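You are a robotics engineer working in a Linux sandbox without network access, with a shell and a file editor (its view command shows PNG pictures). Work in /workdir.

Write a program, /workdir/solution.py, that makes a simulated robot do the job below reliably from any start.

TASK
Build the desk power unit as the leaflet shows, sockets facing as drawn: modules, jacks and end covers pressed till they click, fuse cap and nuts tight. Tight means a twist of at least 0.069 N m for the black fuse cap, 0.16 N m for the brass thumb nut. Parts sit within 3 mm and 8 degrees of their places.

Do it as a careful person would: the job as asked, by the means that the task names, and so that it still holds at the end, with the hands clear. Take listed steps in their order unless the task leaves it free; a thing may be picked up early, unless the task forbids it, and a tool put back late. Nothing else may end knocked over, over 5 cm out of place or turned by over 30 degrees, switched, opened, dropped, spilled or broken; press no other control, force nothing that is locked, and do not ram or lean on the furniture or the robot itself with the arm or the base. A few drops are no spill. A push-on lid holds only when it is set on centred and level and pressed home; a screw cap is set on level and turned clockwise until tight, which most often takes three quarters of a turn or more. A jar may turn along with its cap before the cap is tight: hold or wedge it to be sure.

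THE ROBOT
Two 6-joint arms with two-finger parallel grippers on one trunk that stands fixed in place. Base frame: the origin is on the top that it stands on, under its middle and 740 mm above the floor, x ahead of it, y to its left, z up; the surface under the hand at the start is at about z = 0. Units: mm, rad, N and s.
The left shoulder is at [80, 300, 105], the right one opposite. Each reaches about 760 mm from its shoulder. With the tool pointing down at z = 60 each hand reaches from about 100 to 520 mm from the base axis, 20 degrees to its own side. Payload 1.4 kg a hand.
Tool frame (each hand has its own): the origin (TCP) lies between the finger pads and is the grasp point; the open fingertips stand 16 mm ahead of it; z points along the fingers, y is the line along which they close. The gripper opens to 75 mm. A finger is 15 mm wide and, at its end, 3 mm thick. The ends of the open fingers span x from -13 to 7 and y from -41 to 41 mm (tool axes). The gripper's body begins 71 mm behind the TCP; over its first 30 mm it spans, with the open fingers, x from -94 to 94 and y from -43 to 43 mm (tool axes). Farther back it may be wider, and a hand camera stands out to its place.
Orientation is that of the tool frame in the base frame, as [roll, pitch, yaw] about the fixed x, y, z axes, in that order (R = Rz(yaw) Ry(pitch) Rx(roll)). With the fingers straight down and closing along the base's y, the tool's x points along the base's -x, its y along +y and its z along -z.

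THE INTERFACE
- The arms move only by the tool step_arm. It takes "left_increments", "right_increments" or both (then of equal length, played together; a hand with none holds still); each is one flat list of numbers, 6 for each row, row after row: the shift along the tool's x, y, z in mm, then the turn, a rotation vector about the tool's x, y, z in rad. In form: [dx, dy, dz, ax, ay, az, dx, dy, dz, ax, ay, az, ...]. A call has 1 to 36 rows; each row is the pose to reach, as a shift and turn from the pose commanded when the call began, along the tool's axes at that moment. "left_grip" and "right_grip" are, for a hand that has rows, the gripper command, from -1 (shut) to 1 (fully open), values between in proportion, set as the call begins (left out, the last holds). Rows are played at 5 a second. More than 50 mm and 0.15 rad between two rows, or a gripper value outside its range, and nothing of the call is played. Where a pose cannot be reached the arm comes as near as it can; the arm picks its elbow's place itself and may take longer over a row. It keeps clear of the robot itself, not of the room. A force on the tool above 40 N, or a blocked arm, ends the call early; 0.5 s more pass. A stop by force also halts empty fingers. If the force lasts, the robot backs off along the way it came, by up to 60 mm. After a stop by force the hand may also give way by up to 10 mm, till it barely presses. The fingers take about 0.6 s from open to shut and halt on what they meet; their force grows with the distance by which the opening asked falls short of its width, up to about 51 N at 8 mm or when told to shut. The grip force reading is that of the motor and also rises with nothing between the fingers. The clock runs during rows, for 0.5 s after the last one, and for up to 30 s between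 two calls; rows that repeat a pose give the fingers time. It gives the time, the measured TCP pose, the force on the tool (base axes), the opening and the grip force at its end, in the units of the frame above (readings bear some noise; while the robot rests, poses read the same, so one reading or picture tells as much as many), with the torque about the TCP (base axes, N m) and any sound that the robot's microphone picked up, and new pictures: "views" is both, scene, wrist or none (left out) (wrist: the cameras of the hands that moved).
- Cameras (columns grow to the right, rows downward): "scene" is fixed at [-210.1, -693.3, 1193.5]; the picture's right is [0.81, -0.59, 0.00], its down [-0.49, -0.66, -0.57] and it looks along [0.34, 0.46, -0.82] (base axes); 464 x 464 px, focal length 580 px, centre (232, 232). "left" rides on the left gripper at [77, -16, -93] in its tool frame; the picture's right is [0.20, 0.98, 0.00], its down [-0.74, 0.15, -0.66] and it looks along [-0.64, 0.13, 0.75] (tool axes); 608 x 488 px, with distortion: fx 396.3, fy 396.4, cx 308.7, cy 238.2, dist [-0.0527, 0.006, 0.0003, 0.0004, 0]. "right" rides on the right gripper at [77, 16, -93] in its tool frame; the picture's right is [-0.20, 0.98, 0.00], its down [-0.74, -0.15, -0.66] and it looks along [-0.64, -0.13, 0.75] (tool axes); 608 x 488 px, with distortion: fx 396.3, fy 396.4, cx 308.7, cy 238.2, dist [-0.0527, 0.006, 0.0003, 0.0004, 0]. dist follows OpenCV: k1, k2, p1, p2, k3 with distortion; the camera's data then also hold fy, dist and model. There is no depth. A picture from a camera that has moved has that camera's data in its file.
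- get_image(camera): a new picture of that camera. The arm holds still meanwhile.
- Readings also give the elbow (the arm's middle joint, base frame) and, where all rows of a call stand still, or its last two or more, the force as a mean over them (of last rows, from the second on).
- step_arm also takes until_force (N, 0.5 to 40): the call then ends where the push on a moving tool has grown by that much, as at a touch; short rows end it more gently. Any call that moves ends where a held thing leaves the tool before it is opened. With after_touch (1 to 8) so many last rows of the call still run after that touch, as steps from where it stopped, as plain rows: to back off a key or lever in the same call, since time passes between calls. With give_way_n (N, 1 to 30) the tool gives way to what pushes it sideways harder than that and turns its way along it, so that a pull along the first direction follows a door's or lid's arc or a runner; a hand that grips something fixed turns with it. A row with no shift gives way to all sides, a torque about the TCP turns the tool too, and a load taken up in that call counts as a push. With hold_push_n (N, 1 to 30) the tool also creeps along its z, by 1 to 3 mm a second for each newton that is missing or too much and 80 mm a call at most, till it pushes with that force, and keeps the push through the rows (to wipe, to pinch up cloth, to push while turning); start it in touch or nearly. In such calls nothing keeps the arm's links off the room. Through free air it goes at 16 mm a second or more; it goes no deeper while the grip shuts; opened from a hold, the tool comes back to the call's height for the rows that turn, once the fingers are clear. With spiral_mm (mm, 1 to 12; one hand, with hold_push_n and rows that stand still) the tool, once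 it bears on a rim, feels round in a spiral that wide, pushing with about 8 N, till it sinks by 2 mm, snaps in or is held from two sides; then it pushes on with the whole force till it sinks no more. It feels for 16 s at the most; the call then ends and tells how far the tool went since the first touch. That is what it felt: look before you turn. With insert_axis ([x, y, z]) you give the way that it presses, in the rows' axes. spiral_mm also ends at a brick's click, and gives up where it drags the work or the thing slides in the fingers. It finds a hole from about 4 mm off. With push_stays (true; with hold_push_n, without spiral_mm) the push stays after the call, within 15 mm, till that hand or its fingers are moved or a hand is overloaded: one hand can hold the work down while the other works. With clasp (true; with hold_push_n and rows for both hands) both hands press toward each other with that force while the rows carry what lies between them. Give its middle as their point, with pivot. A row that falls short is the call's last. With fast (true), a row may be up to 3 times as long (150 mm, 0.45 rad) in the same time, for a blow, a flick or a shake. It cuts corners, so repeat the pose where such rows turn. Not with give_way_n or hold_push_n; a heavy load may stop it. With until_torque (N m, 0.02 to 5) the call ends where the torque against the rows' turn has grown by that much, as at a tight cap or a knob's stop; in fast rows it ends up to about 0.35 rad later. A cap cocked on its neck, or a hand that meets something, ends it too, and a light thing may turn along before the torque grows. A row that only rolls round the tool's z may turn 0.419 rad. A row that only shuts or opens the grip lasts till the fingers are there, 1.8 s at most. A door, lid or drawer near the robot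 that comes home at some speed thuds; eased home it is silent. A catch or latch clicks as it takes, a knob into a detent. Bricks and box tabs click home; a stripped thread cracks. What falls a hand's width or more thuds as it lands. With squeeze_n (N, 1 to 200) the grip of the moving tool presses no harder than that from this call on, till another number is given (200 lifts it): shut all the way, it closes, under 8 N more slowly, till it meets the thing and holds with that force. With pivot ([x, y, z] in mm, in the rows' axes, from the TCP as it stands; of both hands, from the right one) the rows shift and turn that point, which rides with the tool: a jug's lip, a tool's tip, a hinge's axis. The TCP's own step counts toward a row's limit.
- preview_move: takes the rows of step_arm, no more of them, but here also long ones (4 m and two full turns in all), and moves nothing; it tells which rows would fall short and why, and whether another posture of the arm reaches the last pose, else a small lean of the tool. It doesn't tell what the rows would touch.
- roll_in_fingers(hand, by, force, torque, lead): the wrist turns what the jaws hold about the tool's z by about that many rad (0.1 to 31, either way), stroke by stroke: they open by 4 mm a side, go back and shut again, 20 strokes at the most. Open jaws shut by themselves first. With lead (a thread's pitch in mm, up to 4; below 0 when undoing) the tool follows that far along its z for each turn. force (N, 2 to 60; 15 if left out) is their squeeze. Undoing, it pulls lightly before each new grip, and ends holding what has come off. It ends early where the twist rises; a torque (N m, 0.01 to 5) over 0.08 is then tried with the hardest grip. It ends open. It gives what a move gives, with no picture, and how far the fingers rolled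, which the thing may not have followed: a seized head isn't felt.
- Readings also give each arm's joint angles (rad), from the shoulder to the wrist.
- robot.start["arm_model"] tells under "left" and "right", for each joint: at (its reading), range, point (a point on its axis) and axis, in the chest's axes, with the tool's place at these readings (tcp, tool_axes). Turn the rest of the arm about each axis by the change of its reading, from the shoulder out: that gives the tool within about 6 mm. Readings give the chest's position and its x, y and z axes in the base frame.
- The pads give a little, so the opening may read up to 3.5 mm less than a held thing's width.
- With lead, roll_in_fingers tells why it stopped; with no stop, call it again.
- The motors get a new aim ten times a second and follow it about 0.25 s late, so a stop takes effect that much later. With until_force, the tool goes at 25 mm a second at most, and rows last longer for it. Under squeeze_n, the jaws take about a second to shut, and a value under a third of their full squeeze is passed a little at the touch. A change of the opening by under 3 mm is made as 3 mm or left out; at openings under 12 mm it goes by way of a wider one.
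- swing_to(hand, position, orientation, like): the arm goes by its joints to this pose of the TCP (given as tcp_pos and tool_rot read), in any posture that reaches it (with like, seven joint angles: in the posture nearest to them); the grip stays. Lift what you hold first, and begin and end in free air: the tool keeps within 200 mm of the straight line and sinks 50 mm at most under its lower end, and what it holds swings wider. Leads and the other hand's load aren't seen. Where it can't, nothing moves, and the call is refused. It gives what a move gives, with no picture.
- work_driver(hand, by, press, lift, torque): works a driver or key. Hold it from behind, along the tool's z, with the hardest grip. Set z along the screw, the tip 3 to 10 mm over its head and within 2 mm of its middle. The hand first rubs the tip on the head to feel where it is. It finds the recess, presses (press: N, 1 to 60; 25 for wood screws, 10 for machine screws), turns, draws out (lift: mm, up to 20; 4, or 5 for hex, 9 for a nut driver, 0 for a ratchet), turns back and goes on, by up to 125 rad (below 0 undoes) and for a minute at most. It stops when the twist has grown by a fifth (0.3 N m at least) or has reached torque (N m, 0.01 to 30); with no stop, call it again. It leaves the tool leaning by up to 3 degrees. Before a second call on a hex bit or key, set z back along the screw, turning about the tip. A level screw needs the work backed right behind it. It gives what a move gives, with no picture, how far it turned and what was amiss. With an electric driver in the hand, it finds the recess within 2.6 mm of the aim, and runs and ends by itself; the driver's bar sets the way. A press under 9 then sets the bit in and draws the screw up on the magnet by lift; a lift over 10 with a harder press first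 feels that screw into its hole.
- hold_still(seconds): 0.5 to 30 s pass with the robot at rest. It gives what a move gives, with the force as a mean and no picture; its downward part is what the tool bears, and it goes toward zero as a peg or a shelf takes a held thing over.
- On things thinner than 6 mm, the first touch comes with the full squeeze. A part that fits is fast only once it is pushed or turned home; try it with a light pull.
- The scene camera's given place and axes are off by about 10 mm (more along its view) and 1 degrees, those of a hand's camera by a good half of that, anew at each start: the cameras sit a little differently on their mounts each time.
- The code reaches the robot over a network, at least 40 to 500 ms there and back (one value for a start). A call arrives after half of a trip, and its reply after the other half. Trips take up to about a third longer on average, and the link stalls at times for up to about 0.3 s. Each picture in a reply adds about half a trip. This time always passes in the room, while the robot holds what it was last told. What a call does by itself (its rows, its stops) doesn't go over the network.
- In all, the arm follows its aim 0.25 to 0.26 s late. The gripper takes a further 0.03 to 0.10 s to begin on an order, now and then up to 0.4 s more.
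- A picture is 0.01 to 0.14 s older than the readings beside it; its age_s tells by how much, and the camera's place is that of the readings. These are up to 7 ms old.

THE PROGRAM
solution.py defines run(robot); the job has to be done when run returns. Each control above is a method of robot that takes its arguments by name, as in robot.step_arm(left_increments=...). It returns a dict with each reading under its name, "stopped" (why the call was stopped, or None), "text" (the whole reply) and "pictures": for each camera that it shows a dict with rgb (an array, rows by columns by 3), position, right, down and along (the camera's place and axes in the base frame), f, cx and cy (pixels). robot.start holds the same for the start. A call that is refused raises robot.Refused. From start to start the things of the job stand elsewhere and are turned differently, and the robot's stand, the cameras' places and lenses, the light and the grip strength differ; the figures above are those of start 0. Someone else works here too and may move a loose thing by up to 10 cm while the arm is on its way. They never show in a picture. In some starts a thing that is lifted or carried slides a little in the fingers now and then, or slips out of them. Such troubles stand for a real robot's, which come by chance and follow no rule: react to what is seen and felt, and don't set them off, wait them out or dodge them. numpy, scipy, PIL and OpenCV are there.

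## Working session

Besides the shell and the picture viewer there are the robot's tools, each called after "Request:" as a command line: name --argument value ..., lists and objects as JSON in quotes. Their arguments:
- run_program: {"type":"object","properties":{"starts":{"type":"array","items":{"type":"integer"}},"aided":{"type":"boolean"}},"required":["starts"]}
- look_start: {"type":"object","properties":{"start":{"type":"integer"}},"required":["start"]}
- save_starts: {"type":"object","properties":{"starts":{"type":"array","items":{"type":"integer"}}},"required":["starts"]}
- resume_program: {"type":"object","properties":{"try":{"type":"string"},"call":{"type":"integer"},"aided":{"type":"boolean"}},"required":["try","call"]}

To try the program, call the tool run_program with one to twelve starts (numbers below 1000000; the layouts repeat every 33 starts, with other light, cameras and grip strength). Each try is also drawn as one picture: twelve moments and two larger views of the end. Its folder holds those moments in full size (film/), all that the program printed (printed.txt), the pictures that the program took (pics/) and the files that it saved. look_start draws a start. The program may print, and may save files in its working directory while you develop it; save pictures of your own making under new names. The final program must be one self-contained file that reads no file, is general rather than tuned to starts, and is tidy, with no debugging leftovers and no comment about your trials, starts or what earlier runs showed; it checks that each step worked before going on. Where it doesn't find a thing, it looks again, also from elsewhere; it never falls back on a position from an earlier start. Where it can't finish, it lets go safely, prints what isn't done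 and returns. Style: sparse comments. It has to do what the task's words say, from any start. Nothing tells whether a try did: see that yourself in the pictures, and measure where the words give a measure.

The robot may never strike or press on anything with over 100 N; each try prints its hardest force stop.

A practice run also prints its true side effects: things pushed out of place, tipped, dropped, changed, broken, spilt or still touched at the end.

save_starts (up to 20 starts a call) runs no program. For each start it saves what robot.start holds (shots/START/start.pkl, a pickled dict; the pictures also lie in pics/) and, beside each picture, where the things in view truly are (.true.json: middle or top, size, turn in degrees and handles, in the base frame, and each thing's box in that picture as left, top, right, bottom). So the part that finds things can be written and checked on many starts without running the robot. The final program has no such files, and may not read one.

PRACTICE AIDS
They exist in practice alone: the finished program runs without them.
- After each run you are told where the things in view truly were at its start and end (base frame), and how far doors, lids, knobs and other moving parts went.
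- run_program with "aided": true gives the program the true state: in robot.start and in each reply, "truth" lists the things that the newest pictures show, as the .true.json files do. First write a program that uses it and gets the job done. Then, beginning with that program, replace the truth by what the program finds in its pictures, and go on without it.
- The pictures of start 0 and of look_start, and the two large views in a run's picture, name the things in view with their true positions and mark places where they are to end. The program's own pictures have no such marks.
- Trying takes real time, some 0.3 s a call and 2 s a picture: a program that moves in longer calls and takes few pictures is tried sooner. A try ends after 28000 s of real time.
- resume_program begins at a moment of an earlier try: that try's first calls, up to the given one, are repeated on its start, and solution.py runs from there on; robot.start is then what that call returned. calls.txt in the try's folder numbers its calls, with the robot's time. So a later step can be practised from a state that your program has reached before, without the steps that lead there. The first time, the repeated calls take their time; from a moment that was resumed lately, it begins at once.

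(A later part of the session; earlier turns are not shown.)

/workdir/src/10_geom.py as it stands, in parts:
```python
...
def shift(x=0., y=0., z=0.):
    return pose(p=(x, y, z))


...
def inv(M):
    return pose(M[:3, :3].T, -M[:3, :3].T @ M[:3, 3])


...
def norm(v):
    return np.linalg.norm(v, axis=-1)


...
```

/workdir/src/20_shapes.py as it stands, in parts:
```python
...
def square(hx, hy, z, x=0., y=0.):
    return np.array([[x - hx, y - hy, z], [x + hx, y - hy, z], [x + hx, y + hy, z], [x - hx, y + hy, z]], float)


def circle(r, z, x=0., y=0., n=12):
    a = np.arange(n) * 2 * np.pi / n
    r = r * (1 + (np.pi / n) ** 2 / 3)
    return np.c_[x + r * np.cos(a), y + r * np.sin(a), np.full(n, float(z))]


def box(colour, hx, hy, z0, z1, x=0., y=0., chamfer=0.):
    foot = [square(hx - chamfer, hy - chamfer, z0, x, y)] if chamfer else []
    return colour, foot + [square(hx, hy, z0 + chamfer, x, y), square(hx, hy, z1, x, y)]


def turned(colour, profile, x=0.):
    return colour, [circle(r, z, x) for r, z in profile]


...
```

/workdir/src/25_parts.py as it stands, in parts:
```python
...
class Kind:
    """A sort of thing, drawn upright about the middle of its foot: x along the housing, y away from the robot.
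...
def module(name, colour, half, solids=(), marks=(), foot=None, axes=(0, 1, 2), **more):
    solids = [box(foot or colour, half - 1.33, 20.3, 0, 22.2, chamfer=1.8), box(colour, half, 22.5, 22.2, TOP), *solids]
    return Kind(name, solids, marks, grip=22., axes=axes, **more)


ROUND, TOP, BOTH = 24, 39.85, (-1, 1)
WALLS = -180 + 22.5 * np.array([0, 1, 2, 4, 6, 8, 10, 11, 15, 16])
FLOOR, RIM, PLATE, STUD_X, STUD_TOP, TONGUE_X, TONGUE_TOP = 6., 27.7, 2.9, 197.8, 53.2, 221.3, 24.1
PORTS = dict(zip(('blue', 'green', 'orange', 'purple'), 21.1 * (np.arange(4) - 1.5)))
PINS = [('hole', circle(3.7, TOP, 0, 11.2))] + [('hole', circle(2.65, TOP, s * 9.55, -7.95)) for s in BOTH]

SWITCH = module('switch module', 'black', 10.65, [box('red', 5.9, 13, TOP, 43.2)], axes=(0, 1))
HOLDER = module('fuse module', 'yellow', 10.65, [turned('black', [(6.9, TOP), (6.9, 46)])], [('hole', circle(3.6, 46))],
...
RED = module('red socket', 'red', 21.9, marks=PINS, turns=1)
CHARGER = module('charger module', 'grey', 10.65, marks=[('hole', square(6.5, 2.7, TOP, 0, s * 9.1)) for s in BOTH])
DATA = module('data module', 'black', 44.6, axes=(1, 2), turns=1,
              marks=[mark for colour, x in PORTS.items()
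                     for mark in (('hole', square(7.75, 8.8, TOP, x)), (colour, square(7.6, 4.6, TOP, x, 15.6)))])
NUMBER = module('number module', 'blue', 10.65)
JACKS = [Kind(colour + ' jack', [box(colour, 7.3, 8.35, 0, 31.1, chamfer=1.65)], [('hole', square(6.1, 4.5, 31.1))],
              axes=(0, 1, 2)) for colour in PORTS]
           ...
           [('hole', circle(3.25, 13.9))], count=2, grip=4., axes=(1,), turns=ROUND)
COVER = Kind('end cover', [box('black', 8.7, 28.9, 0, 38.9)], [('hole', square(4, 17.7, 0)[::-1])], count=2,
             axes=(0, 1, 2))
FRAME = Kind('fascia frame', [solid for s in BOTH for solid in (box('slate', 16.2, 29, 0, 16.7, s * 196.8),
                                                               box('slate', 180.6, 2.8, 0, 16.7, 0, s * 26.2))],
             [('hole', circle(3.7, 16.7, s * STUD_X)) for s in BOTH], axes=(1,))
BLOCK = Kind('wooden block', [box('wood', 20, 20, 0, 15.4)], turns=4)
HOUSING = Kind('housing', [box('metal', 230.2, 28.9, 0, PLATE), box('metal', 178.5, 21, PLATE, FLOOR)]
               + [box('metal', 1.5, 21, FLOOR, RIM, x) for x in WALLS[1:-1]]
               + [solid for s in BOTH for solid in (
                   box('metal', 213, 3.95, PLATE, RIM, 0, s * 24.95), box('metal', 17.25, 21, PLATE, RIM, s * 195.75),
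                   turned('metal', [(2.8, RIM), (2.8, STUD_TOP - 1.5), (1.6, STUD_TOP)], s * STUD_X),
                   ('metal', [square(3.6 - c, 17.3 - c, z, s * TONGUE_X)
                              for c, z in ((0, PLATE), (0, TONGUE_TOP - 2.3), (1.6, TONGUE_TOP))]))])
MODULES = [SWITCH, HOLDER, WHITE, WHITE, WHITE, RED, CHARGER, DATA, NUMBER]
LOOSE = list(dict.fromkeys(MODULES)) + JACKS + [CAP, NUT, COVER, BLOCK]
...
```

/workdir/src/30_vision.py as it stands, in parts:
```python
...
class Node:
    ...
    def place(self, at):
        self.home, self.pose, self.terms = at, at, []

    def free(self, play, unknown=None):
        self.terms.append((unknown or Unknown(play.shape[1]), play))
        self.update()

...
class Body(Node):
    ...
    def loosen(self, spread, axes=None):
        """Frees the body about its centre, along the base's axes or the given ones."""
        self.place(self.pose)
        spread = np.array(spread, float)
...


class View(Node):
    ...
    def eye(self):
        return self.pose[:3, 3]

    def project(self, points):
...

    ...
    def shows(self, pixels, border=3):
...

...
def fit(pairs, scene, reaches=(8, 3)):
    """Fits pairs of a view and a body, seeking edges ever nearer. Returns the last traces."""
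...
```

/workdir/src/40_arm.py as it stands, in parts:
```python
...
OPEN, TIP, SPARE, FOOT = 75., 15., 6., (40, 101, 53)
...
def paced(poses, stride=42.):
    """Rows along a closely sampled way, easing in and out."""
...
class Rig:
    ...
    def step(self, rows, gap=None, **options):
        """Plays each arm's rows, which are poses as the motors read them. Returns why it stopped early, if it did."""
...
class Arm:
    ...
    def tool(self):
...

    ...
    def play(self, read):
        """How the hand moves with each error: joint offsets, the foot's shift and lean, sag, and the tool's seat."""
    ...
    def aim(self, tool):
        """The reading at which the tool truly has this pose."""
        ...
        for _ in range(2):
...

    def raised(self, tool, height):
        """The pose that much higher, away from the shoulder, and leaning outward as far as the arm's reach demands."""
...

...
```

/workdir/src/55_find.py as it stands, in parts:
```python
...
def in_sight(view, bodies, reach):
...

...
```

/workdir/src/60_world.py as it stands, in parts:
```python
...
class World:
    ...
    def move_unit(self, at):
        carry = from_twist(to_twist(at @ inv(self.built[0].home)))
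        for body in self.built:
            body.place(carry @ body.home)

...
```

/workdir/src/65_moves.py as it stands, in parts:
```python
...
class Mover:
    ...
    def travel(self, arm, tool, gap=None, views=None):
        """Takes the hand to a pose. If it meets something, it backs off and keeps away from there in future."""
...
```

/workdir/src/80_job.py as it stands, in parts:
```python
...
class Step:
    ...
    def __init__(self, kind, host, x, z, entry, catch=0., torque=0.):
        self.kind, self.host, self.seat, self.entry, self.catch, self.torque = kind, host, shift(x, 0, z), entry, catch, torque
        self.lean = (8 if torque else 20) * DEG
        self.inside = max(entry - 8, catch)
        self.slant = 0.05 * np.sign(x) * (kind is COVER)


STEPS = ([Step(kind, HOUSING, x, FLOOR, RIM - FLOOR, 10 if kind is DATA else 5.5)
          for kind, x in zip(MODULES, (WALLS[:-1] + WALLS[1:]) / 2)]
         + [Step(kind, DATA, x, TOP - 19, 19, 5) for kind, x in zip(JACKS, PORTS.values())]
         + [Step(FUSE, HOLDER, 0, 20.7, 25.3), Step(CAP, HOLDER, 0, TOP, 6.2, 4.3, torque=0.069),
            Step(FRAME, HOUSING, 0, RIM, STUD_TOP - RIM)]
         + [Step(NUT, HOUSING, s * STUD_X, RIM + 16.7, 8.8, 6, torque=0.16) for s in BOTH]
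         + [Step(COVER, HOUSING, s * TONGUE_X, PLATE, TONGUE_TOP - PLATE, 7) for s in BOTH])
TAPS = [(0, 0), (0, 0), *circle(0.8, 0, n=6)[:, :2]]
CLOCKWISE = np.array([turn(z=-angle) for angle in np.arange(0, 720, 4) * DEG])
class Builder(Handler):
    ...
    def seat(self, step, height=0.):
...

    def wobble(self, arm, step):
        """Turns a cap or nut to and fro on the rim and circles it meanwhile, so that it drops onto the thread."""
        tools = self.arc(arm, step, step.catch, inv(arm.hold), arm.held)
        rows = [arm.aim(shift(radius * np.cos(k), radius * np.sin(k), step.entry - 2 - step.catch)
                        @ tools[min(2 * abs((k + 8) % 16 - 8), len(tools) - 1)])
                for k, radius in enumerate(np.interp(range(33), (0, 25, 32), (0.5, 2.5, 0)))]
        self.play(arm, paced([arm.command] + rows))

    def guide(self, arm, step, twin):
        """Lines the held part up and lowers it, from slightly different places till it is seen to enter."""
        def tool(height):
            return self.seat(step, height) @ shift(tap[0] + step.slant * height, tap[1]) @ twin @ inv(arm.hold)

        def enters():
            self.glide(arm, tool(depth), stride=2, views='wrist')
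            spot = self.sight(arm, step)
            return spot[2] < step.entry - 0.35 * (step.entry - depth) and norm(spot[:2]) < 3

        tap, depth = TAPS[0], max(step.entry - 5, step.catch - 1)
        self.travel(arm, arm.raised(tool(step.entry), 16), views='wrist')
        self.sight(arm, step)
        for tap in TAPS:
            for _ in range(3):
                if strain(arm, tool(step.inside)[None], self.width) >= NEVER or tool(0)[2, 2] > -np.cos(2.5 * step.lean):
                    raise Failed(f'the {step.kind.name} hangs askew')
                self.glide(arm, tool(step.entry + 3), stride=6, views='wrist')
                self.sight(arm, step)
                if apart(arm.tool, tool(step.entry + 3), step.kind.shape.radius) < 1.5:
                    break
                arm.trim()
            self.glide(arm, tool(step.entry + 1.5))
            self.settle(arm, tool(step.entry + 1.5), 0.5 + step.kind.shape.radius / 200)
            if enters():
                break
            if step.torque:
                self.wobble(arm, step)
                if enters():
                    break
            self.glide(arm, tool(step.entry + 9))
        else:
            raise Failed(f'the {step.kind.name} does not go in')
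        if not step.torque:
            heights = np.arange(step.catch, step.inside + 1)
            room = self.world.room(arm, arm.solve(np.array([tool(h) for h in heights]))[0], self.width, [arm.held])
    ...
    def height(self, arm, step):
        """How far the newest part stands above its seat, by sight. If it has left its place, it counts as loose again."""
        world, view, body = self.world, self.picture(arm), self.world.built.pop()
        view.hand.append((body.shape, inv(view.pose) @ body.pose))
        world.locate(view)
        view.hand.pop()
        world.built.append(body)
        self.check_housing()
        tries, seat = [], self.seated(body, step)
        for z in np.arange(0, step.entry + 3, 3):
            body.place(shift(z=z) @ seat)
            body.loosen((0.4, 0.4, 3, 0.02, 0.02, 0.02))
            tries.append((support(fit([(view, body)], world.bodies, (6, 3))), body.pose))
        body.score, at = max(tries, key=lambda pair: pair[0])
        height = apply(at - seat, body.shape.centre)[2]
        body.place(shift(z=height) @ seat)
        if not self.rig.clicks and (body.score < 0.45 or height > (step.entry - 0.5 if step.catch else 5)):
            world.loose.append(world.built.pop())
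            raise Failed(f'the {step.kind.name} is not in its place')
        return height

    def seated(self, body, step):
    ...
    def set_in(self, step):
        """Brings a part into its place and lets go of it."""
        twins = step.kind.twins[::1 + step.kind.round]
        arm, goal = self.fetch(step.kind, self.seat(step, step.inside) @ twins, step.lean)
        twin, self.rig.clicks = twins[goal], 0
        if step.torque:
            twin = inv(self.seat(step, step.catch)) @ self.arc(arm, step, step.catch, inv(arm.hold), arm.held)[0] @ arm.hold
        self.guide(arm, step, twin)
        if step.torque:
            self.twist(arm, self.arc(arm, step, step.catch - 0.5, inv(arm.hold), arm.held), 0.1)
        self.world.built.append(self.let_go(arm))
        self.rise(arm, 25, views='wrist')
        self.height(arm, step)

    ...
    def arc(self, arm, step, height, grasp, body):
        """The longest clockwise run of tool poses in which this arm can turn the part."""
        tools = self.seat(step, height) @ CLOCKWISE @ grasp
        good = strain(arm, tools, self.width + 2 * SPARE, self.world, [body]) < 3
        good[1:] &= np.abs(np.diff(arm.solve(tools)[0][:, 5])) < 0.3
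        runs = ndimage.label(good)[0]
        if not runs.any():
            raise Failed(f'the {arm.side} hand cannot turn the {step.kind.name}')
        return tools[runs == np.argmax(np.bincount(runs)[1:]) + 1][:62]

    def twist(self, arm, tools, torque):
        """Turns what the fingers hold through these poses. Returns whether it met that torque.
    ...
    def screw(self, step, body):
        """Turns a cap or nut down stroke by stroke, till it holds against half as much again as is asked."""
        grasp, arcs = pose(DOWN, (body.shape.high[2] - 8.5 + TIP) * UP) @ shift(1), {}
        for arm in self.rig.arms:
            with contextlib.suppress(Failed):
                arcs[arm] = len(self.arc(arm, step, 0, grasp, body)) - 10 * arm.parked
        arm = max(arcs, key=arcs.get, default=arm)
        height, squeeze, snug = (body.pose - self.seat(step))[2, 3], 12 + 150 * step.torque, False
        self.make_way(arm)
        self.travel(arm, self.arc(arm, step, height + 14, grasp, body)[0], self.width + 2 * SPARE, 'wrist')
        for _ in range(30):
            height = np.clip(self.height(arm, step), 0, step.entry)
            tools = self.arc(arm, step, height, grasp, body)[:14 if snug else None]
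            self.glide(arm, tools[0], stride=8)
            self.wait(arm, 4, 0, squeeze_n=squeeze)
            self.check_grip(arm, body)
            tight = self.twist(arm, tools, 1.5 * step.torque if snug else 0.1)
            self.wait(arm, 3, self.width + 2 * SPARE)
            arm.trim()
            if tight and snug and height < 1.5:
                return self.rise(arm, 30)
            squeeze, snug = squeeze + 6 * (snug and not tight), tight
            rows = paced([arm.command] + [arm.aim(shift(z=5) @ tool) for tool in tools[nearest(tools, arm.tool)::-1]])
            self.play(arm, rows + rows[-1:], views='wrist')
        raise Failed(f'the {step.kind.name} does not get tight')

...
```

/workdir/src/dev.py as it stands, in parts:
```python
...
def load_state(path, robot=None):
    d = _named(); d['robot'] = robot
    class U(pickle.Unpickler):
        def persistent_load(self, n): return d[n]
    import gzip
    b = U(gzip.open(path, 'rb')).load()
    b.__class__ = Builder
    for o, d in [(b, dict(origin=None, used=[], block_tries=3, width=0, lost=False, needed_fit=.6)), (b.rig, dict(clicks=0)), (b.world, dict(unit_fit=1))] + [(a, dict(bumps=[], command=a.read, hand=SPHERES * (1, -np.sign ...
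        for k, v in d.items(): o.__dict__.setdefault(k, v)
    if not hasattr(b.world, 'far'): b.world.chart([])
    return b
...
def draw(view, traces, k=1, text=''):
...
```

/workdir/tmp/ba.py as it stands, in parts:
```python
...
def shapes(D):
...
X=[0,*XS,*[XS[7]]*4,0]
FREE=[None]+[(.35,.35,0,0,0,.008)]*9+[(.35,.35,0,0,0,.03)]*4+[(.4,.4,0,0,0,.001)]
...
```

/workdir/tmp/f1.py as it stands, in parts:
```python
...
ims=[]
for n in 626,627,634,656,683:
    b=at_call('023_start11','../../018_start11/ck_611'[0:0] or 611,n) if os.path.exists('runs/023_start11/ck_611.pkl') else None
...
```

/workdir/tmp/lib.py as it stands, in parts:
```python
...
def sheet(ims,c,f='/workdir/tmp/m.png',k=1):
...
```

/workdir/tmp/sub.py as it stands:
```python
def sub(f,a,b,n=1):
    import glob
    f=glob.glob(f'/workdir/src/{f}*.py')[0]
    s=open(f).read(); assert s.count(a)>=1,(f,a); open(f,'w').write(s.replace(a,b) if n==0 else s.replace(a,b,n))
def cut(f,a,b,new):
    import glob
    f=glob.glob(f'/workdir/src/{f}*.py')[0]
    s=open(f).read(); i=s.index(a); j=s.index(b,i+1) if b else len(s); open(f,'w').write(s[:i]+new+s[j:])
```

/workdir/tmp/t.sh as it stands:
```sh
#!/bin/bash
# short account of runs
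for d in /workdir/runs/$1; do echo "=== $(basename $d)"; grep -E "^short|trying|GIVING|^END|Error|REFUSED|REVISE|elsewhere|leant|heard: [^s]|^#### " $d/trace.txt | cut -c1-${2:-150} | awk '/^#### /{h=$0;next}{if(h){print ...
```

```bash
cd /workdir && sed -i "s/^names=.*/names=[k for k in D if k not in('mark','long','fr_iy','fr_x','fr_y')]/" tmp/ba.py && cat >> tmp/ba.py <<'EOF'
ims=[];S=shapes(D)
for v,ids in V:
    for s in BOTH:
        p=np.array([s*220,0,18.]);px=v.project(p)
        if norm(v.eye-p)<190 and s*v.eye[0]>(205 if 14 in ids else 170) and v.shows(px,70):
            B=[]
            for j in ids: b=Body(HOUSING,shift(X[j]));b.shape=S[j];B.append(b);FREE[j] and b.loosen(FREE[j])
            v.place(v.home);v.free(np.diag([4,4,4,.02,.02,.02]));T=fit([(v,b) for b in in_sight(v,B,330)],B,(10,5,3))
            im=draw(v,T,3)[::-1,::-1];x,y=np.int32(px*3);ims.append(im[y-205:y+205,x-205:x+205][::-1,::-1]);print(v.tag,v.eye.round(),end='; ')
sheet(ims[::len(ims)//9+1][:9],3)
EOF
time python3 tmp/ba.py 4 long=44.7 fr_iy=23.2 fr_x=212.8 fr_y=28.9 fr_t=43.1 | cut -c1-1500
```

```text
112
0 sup 0.918 late 0.9 step 1.08
1 sup 0.921 late 0.904 step 0.27
2 sup 0.92 late 0.903 step 0.24
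3 sup 0.92 late 0.901 step 0.22
wide=22.26, narrow=10.78, hy=22.25, zt=43.54(±0.1), head=25.64(±0.1), e_y=11.07, e_r=3.75, p_x=9.56, p_y=-8.04, p_r=2.74, rk_x=6.43, rk_y=12.98, rk_h=45.45(±0.1), nk_r=6.94, nk_i=3.69, nk_h=49.61(±0.1), usb_x=6.52, usb_y=2.72, usb_at=9.01, pitch=20.92, port_y=0.16, port_hx=7.82, port_hy=8.63, lab_y=15.55, lab_hx=7.52, lab_hy=4.53, j_x=7.42, j_y=8.36, j_t=54.47(±0.1), jp_x=5.73, jp_y=4.49, fr_t=41.86(±0.1), fr_ix=180.62, b_x=231.87, b_y=28.76, plate=2.71(±0.1), rim=25.40(±0.1), w_x=212.68, w_iy=21.17, w_ix=178.47(±0.2), div=1.45, floor=3.05(±0.1), stud=197.77, st_r=2.62, st_h=50.76(±0.1), t_x=221.79, t_hx=3.19, t_hy=17.23, t_h=19.84(±0.1), t_c=1.39, t_cz=1.46
('021_start11', 550, 17, 'right') [227.  72. 167.]; ('021_start11', 557, 17, 'right') [227.  69. 167.]; ('021_start11', 564, 17, 'right') [226.  68. 167.]; ('021_start11', 571, 17, 'right') [225.  70. 166.]; ('021_start11', 574, 17, 'right') [228.  69. 166.]; ('021_start11', 581, 17, 'right') [226.  69. 168.]; ('021_start11', 588, 17, 'right') [227.  69. 166.]; ('021_start11', 595, 17, 'right') [234.  69. 165.]; ('021_start11', 598, 17, 'right') [228.  68. 167.]; ('021_start11', 615, 17, 'right') [225.  69. 185.]; ('021_start11', 622, 17, 'right') [225.  69. 165.]; ('021_start11', 625, 17, 'right') [224.  70. 168.]; ('021_start11', 639, 17, 'right') [220.  61. 170.]; ('021_start11', 646, 17, 'right') [224.  62. 172.]; ('023_start11', 627, 17, 'right') [228.  73. 168.]; ('023_start11', 629, 17, 'right') [228.  72. 165.]; ('023_start11', 636, 17, 'right') [229.  68. 165.]; ('023_start11', 639, 17, 'right') [225.  65. 165.]; ('023_start11', 645, 17, 'right') [229.  65. 165.]; ('023_start11', 649, 17, 'right') [233.  65. 165.]; ('023_start11', 651, 17, 'right') [233.  61. 167.]; ('023_start11',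 658, 17, 'right') [229.  59. 164.]; ('023_start11', 661, 17, 'right') [230.  57. 164.]; ('023_start11', 667, 17, 'right') [231.  54. 166.]; ('023_start11', 682, 17, 'right') [253. -32. 188.]; 
real	1m37.564s
user	1m36.473s
sys	0m0.816s
```

View /workdir/tmp/m.png

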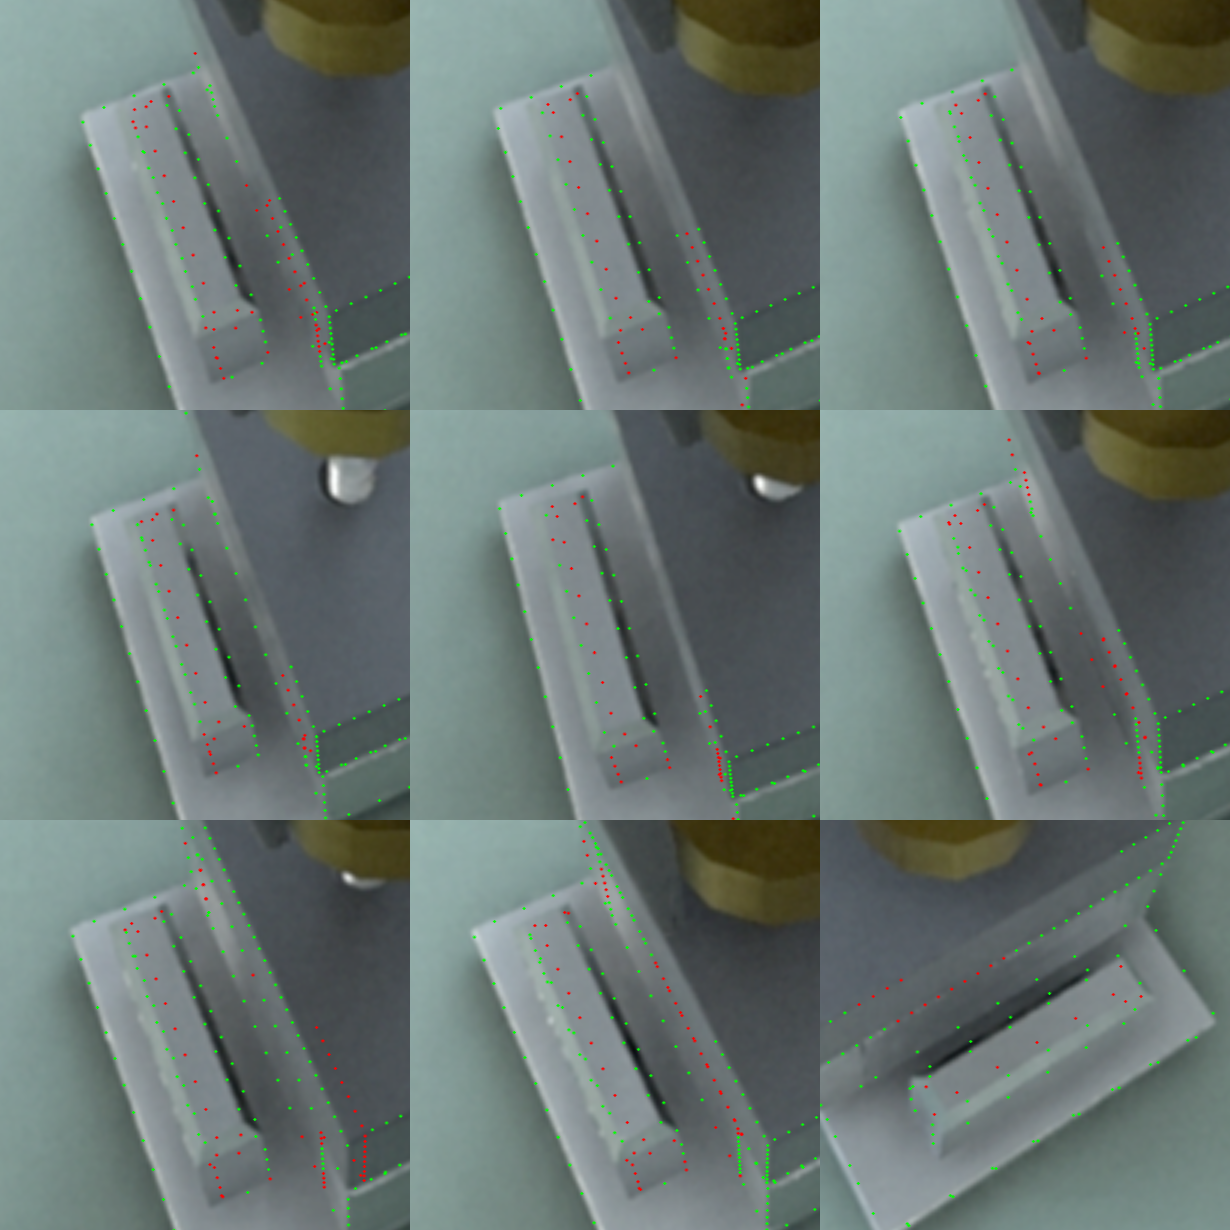

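```bash
cd /workdir && cat > tmp/e1.py <<'EOF'
from sub import *
sub('25',"box(foot or colour, half - 1.33, 20.3, 0, 22.2, chamfer=1.8), box(colour, half, 22.5, 22.2, TOP)","box(foot or colour, half - 1.45, 20.3, 0, 22.1, chamfer=1.8), box(colour, half, 22.35, 22.1, TOP)")
sub('25',"24, 39.85,","24, 39.9,")
sub('25',"FLOOR, RIM, PLATE, STUD_X, STUD_TOP, TONGUE_X, TONGUE_TOP = 6., 27.7, 2.9, 197.8, 53.2, 221.3, 24.1","FLOOR, RIM, FASCIA, STUD_X, STUD_TOP, TONGUE_X, TONGUE_TOP = 6., 27.9, 17., 197.9, 53.2, 222.5, 22.2")
sub('25',"21.1 * (np","21 * (np")
sub('25',"circle(3.7, TOP, 0, 11.2))] + [('hole', circle(2.65, TOP, s * 9.55, -7.95))","circle(3.75, TOP, 0, 11.05))] + [('hole', circle(2.7, TOP, s * 9.55, -8))")
sub('25',"10.65","10.8",0); sub('25',"21.9","22.1",0)
sub('25',"box('red', 5.9, 13, TOP, 43.2)","box('red', 6.2, 13, TOP, 42.6)")
sub('25',"s * 9.1)","s * 9)")
sub('25',"square(7.75, 8.8, TOP, x)), (colour, square(7.6, 4.6, TOP, x, 15.6))","square(7.8, 8.7, TOP, x)), (colour, square(7.5, 4.5, TOP, x, 15.5))")
sub('25',"box(colour, 7.3, 8.35, 0, 31.1, chamfer=1.65)], [('hole', square(6.1, 4.5, 31.1))]","box(colour, 7.4, 8.35, 0, 31, chamfer=1.65)], [('hole', square(5.8, 4.5, 31))]")
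sub('25',"box('black', 8.7, 28.9, 0, 38.9)], [('hole', square(4, 17.7, 0)","box('black', 8.8, 28.9, 0, 38.9)], [('hole', square(4.2, 17.8, 0)")
sub('25',"box('slate', 16.2, 29, 0, 16.7, s * 196.8)","box('slate', 16.1, 28.7, 0, FASCIA, s * 196.5)")
sub('25',"box('slate', 180.6, 2.8, 0, 16.7, 0, s * 26.2)","box('slate', 180.4, 2.8, 0, FASCIA, 0, s * 25.9)")
sub('25',"circle(3.7, 16.7, s * STUD_X)","circle(3.7, FASCIA, s * STUD_X)")
cut('25',"HOUSING = Kind(","MODULES = ",'''HOUSING = Kind('housing', [box('metal', 232, 28.85, 2.8, FLOOR)] + [box('metal', 1.5, 21.15, FLOOR, RIM, x) for x in WALLS[1:-1]]
               + [solid for s in BOTH for solid in (
                   box('metal', 212.8, 3.85, FLOOR, RIM, 0, s * 25), box('metal', 17.15, 21.15, FLOOR, RIM, s * 195.65),
                   turned('metal', [(2.7, RIM), (2.7, STUD_TOP - 1.5), (1.6, STUD_TOP)], s * STUD_X),
                   ('metal', [square(3.9 - c, 17.4 - c, z, s * TONGUE_X)
                              for c, z in ((0, FLOOR), (0, TONGUE_TOP - 1.5), (1.5, TONGUE_TOP))]))])
''')
sub('80',"TOP - 19, 19, 5)","TOP - 20, 20, 6)")
sub('80',"RIM + 16.7, 8.8, 6, torque","RIM + FASCIA, 8.3, 5.5, torque")
sub('80',"PLATE, TONGUE_TOP - PLATE, 7)","FLOOR, TONGUE_TOP - FLOOR, 6)")
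sub('80',"        self.slant = 0.05 * np.sign(x) * (kind is COVER)\n","        self.wall = (RIM + FASCIA - TONGUE_TOP) * (kind is COVER)\n")
sub('80',"            return self.seat(step, height) @ shift(tap[0] + step.slant * height, tap[1]) @ twin @ inv(arm.hold)",
"            berth = 0.2 * np.sign(step.seat[0, 3]) * np.clip(height - step.entry, 0, step.wall)\n            return self.seat(step, height) @ shift(tap[0] + berth, tap[1]) @ twin @ inv(arm.hold)")
sub('80',"arm.raised(tool(step.entry), 16)","arm.raised(tool(step.entry + step.wall), 16)")
sub('60',"""        for body in self.built:
            body.free(adjoint""","""        for body in self.built[1:]:
            body.loosen((0.3, 0.3, 0.15, 0, 0, 0.3 / body.shape.radius))
        for body in self.built:
            body.free(adjoint""")
sub('dev',"    if not hasattr(b.world, 'far')","    for x, st in zip(b.world.built[1:], STEPS): x.place(b.seated(x, st))\n    if not hasattr(b.world, 'far')")
EOF
cd tmp && python3 e1.py && cd .. && grep -n "PLATE" src/[0-9]*.py; sed -i 's/in 626,627,634,656,683/in 626,627,634,656,667,673,683/' tmp/f1.py; python3 tmp/f1.py | cut -c1-220
```

```text
626 [-0.4  0.  -0.4 -0.  -0.3  0.1] 0.88 | 626 [-0.4  0.  -0.4 -0.1 -0.3  0.1] 0.88 | 626 [-0.4  0.1 -0.4 -0.  -0.3  0.1] 0.87 | 626 [-0.4  0.1 -0.4 -0.  -0.3  0.1] 0.88
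    [('housin', 61, 0.8), ('red so', 22, 0.94), ('charge', 38, 0.96), ('data m', 135, 0.9), ('number', 22, 0.93), ('blue j', 34, 0.93), ('green ', 36, 0.9), ('orange', 37, 0.95), ('purple', 38, 0.94), ('fascia', 123, 0.7
627 [-0.6 -0.1 -0.3 -0.  -0.2 -0.1] 0.87 | 627 [-0.6 -0.1 -0.3 -0.  -0.2 -0.1] 0.87 | 627 [-0.5 -0.  -0.3 -0.  -0.2 -0.1] 0.87 | 627 [-0.5 -0.  -0.3 -0.1 -0.2 -0.1] 0.86
    [('housin', 61, 0.81), ('red so', 16, 0.96), ('charge', 31, 0.96), ('data m', 138, 0.87), ('number', 21, 0.93), ('blue j', 36, 0.89), ('green ', 38, 0.9), ('orange', 39, 0.95), ('purple', 40, 0.89), ('fascia', 97, 0.
634 [ 2.   0.6 -0.9 -0.1  0.1  0.1] 0.87 | 634 [ 2.   0.7 -0.9 -0.1  0.1  0.1] 0.86 | 634 [ 2.   0.7 -0.9 -0.1  0.1  0.1] 0.85 | 634 [ 2.   0.7 -0.9 -0.1  0.1  0.1] 0.87
    [('housin', 61, 0.78), ('red so', 17, 0.96), ('charge', 33, 0.96), ('data m', 138, 0.89), ('number', 21, 0.91), ('blue j', 37, 0.9), ('green ', 38, 0.89), ('orange', 40, 0.93), ('purple', 41, 0.89), ('fascia', 114, 0
656 [ 2.8  0.3 -5.8  0.6  0.4  0.2] 0.88 | 656 [ 2.7  0.3 -5.9  0.6  0.4  0.2] 0.88 | 656 [ 2.7  0.3 -5.9  0.6  0.4  0.2] 0.88 | 656 [ 2.8  0.3 -5.9  0.6  0.4  0.1] 0.88
    [('housin', 71, 0.83), ('red so', 21, 0.91), ('charge', 36, 0.96), ('data m', 131, 0.91), ('number', 21, 0.88), ('blue j', 36, 0.9), ('green ', 37, 0.89), ('orange', 39, 0.94), ('purple', 41, 0.9), ('fascia', 110, 0.
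667 [ 2.5  0.6 -3.8  0.2  0.3  0.3] 0.86 | 667 [ 2.5  0.6 -3.8  0.2  0.4  0.3] 0.86 | 667 [ 2.5  0.6 -3.8  0.2  0.3  0.3] 0.86 | 667 [ 2.5  0.7 -3.8  0.2  0.3  0.3] 0.86
    [('housin', 69, 0.79), ('white ', 2, 0.98), ('red so', 24, 0.92), ('charge', 37, 0.95), ('data m', 131, 0.9), ('number', 22, 0.83), ('blue j', 37, 0.89), ('green ', 38, 0.89), ('orange', 40, 0.94), ('purple', 40, 0.9
673 [ 1.8  0.8  0.5  0.2 -0.5  0. ] 0.78 | 673 [ 2.2  0.9  0.5  0.2 -0.6  0.1] 0.79 | 673 [ 2.3  1.   0.5  0.2 -0.7  0.1] 0.79 | 673 [ 2.4  1.   0.5  0.2 -0.7  0.1] 0.79
    [('housin', 34, 0.86), ('data m', 82, 0.71), ('number', 39, 0.81), ('orange', 26, 0.92), ('purple', 49, 0.93), ('fascia', 74, 0.68)]
683 [ 0.6  0.1 -0.  -0.  -0.2  0.1] 0.85 | 683 [ 0.6  0.1 -0.  -0.  -0.3  0.2] 0.85 | 683 [ 0.6  0.1 -0.  -0.  -0.3  0.2] 0.85 | 683 [ 0.6  0.2 -0.  -0.  -0.3  0.2] 0.85
    [('housin', 65, 0.74), ('red so', 23, 0.93), ('charge', 38, 0.97), ('data m', 129, 0.9), ('number', 26, 0.85), ('blue j', 35, 0.91), ('green ', 36, 0.9), ('orange', 37, 0.96), ('purple', 38, 0.91), ('fascia', 128, 0.
```

```bash
cd /workdir && cat > tmp/e1.py <<'EOF'
from sub import *
cut('80',"    def wobble(","    def guide(",'''    def wobble(self, arm, step, twins):
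        """Turns a cap or nut to and fro on the rim and circles it meanwhile, so that it drops onto the thread."""
        tools = self.seat(step, step.entry - 2) @ twins @ inv(arm.hold)
        rows = [arm.aim(shift(radius * np.cos(k), radius * np.sin(k)) @ tools[min(2 * abs((k + 8) % 16 - 8), len(tools) - 1)])
                for k, radius in enumerate(np.interp(range(33), (0, 25, 32), (0.5, 2.5, 0)))]
        self.play(arm, paced([arm.command] + rows))

''')
sub('80',"def guide(self, arm, step, twin):","def guide(self, arm, step, twins):")
sub('80',"tap[1]) @ twin @","tap[1]) @ twins[0] @")
sub('80',"self.wobble(arm, step)","self.wobble(arm, step, twins)")
cut('80',"        twin, self.rig.clicks = twins[goal], 0","        self.world.built.append(self.let_go",'''        twins = self.arc(arm, step, step.catch, inv(arm.hold), arm.held) if step.torque else twins[goal:]
        self.rig.clicks = 0
        self.guide(arm, step, twins)
        if step.torque:
            self.twist(arm, self.seat(step, step.catch - 0.5) @ twins @ inv(arm.hold), 0.1)
''')
sub('80','''The longest clockwise run of tool poses in which this arm can turn the part."""''','''The longest run of clockwise turns through which this arm can take the part."""''')
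sub('80',"return tools[runs ==","return CLOCKWISE[runs ==")
sub('80',"self.travel(arm, self.arc(arm, step, height + 14, grasp, body)[0], self.width + 2 * SPARE, 'wrist')",
"start = self.seat(step, height) @ self.arc(arm, step, height, grasp, body)[0] @ grasp\n        self.travel(arm, shift(z=14) @ start, self.width + 2 * SPARE, 'wrist')")
sub('80',"tools = self.arc(arm, step, height, grasp, body)[:14 if snug else None]","tools = self.seat(step, height) @ self.arc(arm, step, height, grasp, body)[:14 if snug else None] @ grasp")
sub('80',"(body.score < 0.45 or height > (step.entry - 0.5 if step.catch else 5)):","(body.score < 0.45 or height > step.proud):")
sub('80',"        self.wall =","        self.proud = entry + 5 if torque else entry - 0.5 if catch else 5\n        self.wall =")
EOF
cd tmp && python3 e1.py && cd .. && ./mk x8 && grep -A14 "851 REVISE" runs/023_start11/trace.txt | cut -c1-150; grep -E "^ +\[?69[3-9]" runs/023_start11/trace.txt | cut -c1-200
```

```text
  851 REVISE +thumb nut[321. -97.  12.]
 take thumb nut at [321. -97.  12.] up 0.0 right tilt 25 w 25 cost 9.6 via [[300.0, -287.0], [360.0, -320.0]]
  852 travel l [261. 299. 121.] miss [ 0.6 -1.2  1. ]
  853 travel r [ 322. -102.   71.] miss [0.3 0.4 0.3]
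  853 look r slack [-0.4 -0.6 -1.9 -1.   2.1 -0.1] unit 0.69 [285.3 133.2 -88.8]
  853 inspect thumb nut False [ 0.    1.06 -0.36 -6.81  0.    0.  ] end cover 0.88
  854 travel r [ 388. -244.  174.] miss [-0.4  0.7 -1. ]
  855 travel r [ 372. -178.  187.] miss [0.1 0.5 0.3]
  855 REVISE +fuse cap[ 652. -349.   10.]
  856 travel l [264. 440. 150.] miss [ 0.1 -0.1  0.1]
  857 travel r [ 343. -106.  186.] miss [-0.2  0.2  0.1]
  858 travel l [329. 455. 178.] miss [ 0.2 -0.4 -0.5]
  859 travel l [375. 408. 182.] miss [-0.5  0.2  0.1]
  860 travel r [ 462. -256.  212.] miss [-0.6  0.8  0.4]
  860 REVISE -fuse cap[ 652. -349.   10.]
  693 glide [283.7 -50.1  75.3] miss [-0.3 -0.1  0.4] [ 0.1  0.3 -0.1] F [-1.2, -1.7, -1.3]
  694 wait (5, 0) {'squeeze_n': 30} moved [-0.2  0.5 -0.3] gap 24.0 25.9 F [0.0, 0.1, -0.1]
  695 glide [290.5 -44.  114.1] miss [ 7.   5.5 -5.8] [ 0.9 -1.4 -0.1] F [-1.6, -0.4, -10.9]
  695 load gap -0.8 sup 0.85 moved [-0.31 -0.31  2.02  1.28  1.98 -0.35]
  696 travel r [280. -60.  90.] miss [ -6.2 -10.   -3.3]
  696 load gap -1.0 sup 0.84 moved [ 0.15 -0.16  2.61  0.66  0.95 -0.34]
  696 look r slack [-0.7 -0.5  0.2 -0.3 -0.7 -0.8] unit 0.36 [283.  148.  -89.7]
  698 glide [279.9 -55.5 110.5] miss [ 1.   3.7 -1.8] [ 0.7 -0.4  0.4] F [-0.9, -2.7, -9.4]
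   [699] stopped in row 7 (right hand): the held thing left the tool; the commanded pose is now the measured one
```

Request:
resume_program --try "018_start11" --call 611

```text
start 11: the program ran to its end; ended at 1958 s after 136 calls; force stops 0; side effects: none; picture: runs/024_start11/film.png
truly, at the start (base frame, mm): cartridge fuse middle [423.0, -176.0, 21.0], turned -93.0 degrees; fascia frame middle [379.0, 162.0, 9.0], turned -88.0 degrees; black switch module middle [182.0, 231.0, 11.0], turned -127.0 degrees; yellow fuse module middle [245.0, 518.0, 23.0], turned -102.0 degrees; white socket module middle [188.0, 445.0, 20.0], turned -125.0 degrees; white socket module middle [371.0, 426.0, 20.0], turned -74.0 degrees; white socket module middle [298.0, 433.0, 20.0], turned -89.0 degrees; red socket module middle [555.0, 457.0, 20.0], turned 127.0 degrees; grey charger module middle [334.0, 549.0, 11.0], turned -65.0 degrees; black data module middle [209.0, -192.0, 20.0], turned -52.0 degrees; blue number module middle [302.0, -279.0, 11.0], turned -104.0 degrees; blue data jack middle [70.0, 91.0, 7.0], turned -47.0 degrees; green data jack middle [476.0, -202.0, 7.0], turned -179.0 degrees; orange data jack middle [464.0, 37.0, 7.0], turned -38.0 degrees; purple data jack middle [513.0, -145.0, 7.0], turned -148.0 degrees; black fuse cap middle [404.0, -245.0, 10.0], turned 79.0 degrees
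truly, at the end (base frame, mm): fascia frame middle [282.0, 148.0, 37.0], turned -90.0 degrees; black switch module middle [280.0, 317.0, 28.0], turned 90.0 degrees; yellow fuse module middle [280.0, 294.0, 29.0], turned 89.0 degrees; white socket module middle [281.0, 260.0, 26.0], turned -90.0 degrees; white socket module middle [281.0, 215.0, 26.0], turned -90.0 degrees; white socket module middle [282.0, 170.0, 26.0], turned -90.0 degrees; red socket module middle [282.0, 125.0, 26.0], turned -90.0 degrees; grey charger module middle [282.0, 92.0, 26.0], turned 90.0 degrees; black data module middle [283.0, 35.0, 26.0], turned -90.0 degrees; blue number module middle [283.0, -21.0, 26.0], turned -90.0 degrees; blue data jack middle [282.0, 67.0, 42.0], turned 89.0 degrees; green data jack middle [283.0, 46.0, 42.0], turned 93.0 degrees; orange data jack middle [283.0, 25.0, 42.0], turned 91.0 degrees; purple data jack middle [283.0, 4.0, 42.0], turned 90.0 degrees; black fuse cap middle [280.0, 294.0, 56.0], turned 163.0 degrees; brass thumb nut middle [280.0, 345.0, 52.0], turned 175.0 degrees
```

```bash
cd /workdir; tmp/t.sh '024*'; grep -E "####|take|put|sight|HEIGHT|twist|heard|hold_push|trying" runs/024_start11/trace.txt | sed 's/slack.*unit/unit/; s/ M \[.*//; s/insert_axis.*moved/moved/' | cut -c1-130 | head -90
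```

```text
=== 024_start11
#### STEP 18 end cover
      2 trying again: the housing is not where it was
#### STEP 19 end cover
END built 20 t=1958.4
#### STEP 17 thumb nut
 take thumb nut at [ 139. -296.    7.] up 1.0 right tilt 22 w 25 cost 2.1 via [[300.0, -280.0]]
 put [ 300. -280.    0.] up 1.0 tipped 0 tilt 23
 take thumb nut at [ 300. -280.    7.] up 1.0 right tilt 0 w 25 cost 0.0 via []
  625 sight [ 1.6 -0.3 24.9] tilt [-0.4  0.5]
  626 sight [ 1.2 -0.5  9.8] tilt [-0.5  0.3]
  627 sight [ 0.5 -0.1 10.4] tilt [-0.2  0.1]
  629 sight [-0.6  0.8  6.6] tilt [0.1 0.2]
  630 twist arc 248 tq 0.10 turned -213 False
  632 HEIGHT thumb nut 5.4 sup 0.91 unit 0.80 [283.2 147.3 -89.7]
  633 HEIGHT thumb nut 5.6 sup 0.93 unit 0.88 [283.1 147.4 -89.7]
  636 twist arc 248 tq 0.10 turned -214 False
  638 HEIGHT thumb nut 4.9 sup 0.87 unit 0.88 [283.3 147.2 -89.7]
  641 twist arc 244 tq 0.10 turned -210 False
  643 HEIGHT thumb nut 4.3 sup 0.92 unit 0.87 [283.3 147.2 -89.7]
  646 twist arc 244 tq 0.10 turned -210 False
  648 HEIGHT thumb nut 3.7 sup 0.88 unit 0.87 [283.3 147.2 -89.7]
  651 twist arc 244 tq 0.10 turned -209 False
  653 HEIGHT thumb nut 3.2 sup 0.91 unit 0.87 [283.3 147.2 -89.7]
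  656 twist arc 244 tq 0.10 turned -210 False
  658 HEIGHT thumb nut 2.5 sup 0.9 unit 0.87 [283.3 147.2 -89.7]
  661 twist arc 244 tq 0.10 turned -210 False
  663 HEIGHT thumb nut 1.8 sup 0.91 unit 0.87 [283.3 147.2 -89.7]
  666 twist arc 244 tq 0.10 turned -210 False
  668 HEIGHT thumb nut 1.4 sup 0.91 unit 0.87 [283.3 147.2 -89.7]
  671 twist arc 244 tq 0.10 turned -210 False
  673 HEIGHT thumb nut 0.7 sup 0.88 unit 0.87 [283.3 147.2 -89.7]
  677 twist arc 244 tq 0.10 turned -154 True
  679 HEIGHT thumb nut 0.5 sup 0.9 unit 0.87 [283.2 147.2 -89.7]
  683 twist arc 56 tq 0.24 turned -19 True
#### STEP 18 end cover
 take end cover at [489. 539.   9.] up 0.0 left tilt -45 w 58 cost 2.2 via [[180.0, 580.0]]
 put [180. 580.   0.] up 1.0 tipped 8 tilt 37
 take end cover at [181. 580.  19.] up 1.0 left tilt 7 w 58 cost 0.5 via []
  699 sight [-6.  -0.3 53.3] tilt [-0.8 -0.3]
  700 sight [-0.   0.1 20.1] tilt [-1.1  0.1]
trying again: the housing is not where it was
  706 sight [-4.6  0.  54.8] tilt [ 0.  -0.2]
  707 sight [-1.2 -1.4 19.9] tilt [-1.2  0.1]
  708 sight [-0.6 -0.7 18.9] tilt [-0.4  0.6]
  712 sight [-0.2  0.2 12.4] tilt [ 0.  -0.1]
  715 HEIGHT end cover 0.6 sup 0.98 unit 0.76 [283.2 147.7 -89.6]
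   [717] heard: snap
  717 wait (12,) {'hold_push_n': 30, 'moved [-2.3 -2.  -7. ] gap 37.0 0.0 F [2.8, 6.1, 32.9]
trying again: the housing is not where it was
  725 HEIGHT end cover -0.6 sup 0.99 unit 0.66 [282.8 147.5 -89.5]
  727 wait (12,) {'hold_push_n': 30, 'moved [-2.2 -2.1 -4.7] gap 37.0 0.1 F [2.1, 4.4, 31.1]
  728 HEIGHT end cover -0.3 sup 0.99 unit 0.69 [282.8 147.5 -89.5]
#### STEP 19 end cover
 take end cover at [397. 485.  19.] up 1.0 left tilt -8 w 58 cost 2.8 via []
  733 sight [ 4.3 -2.3 55.1] tilt [-0.8  0. ]
  734 sight [ 1.  -1.9 19.7] tilt [0. 0.]
  735 sight [ 0.7 -0.8 19.2] tilt [ 0.1 -0.1]
  738 sight [ 0.5  1.1 11. ] tilt [ 0.1 -0.1]
  741 HEIGHT end cover 0.5 sup 0.98 unit 0.82 [283.1 147.6 -89.7]
   [743] heard: snap
  743 wait (12,) {'hold_push_n': 30, 'moved [-2.1  1.7 -8.7] gap 36.5 0.0 F [1.1, -0.9, 28.9]
  744 HEIGHT end cover -0.8 sup 0.99 unit 0.71 [283.1 147.6 -89.7]
```

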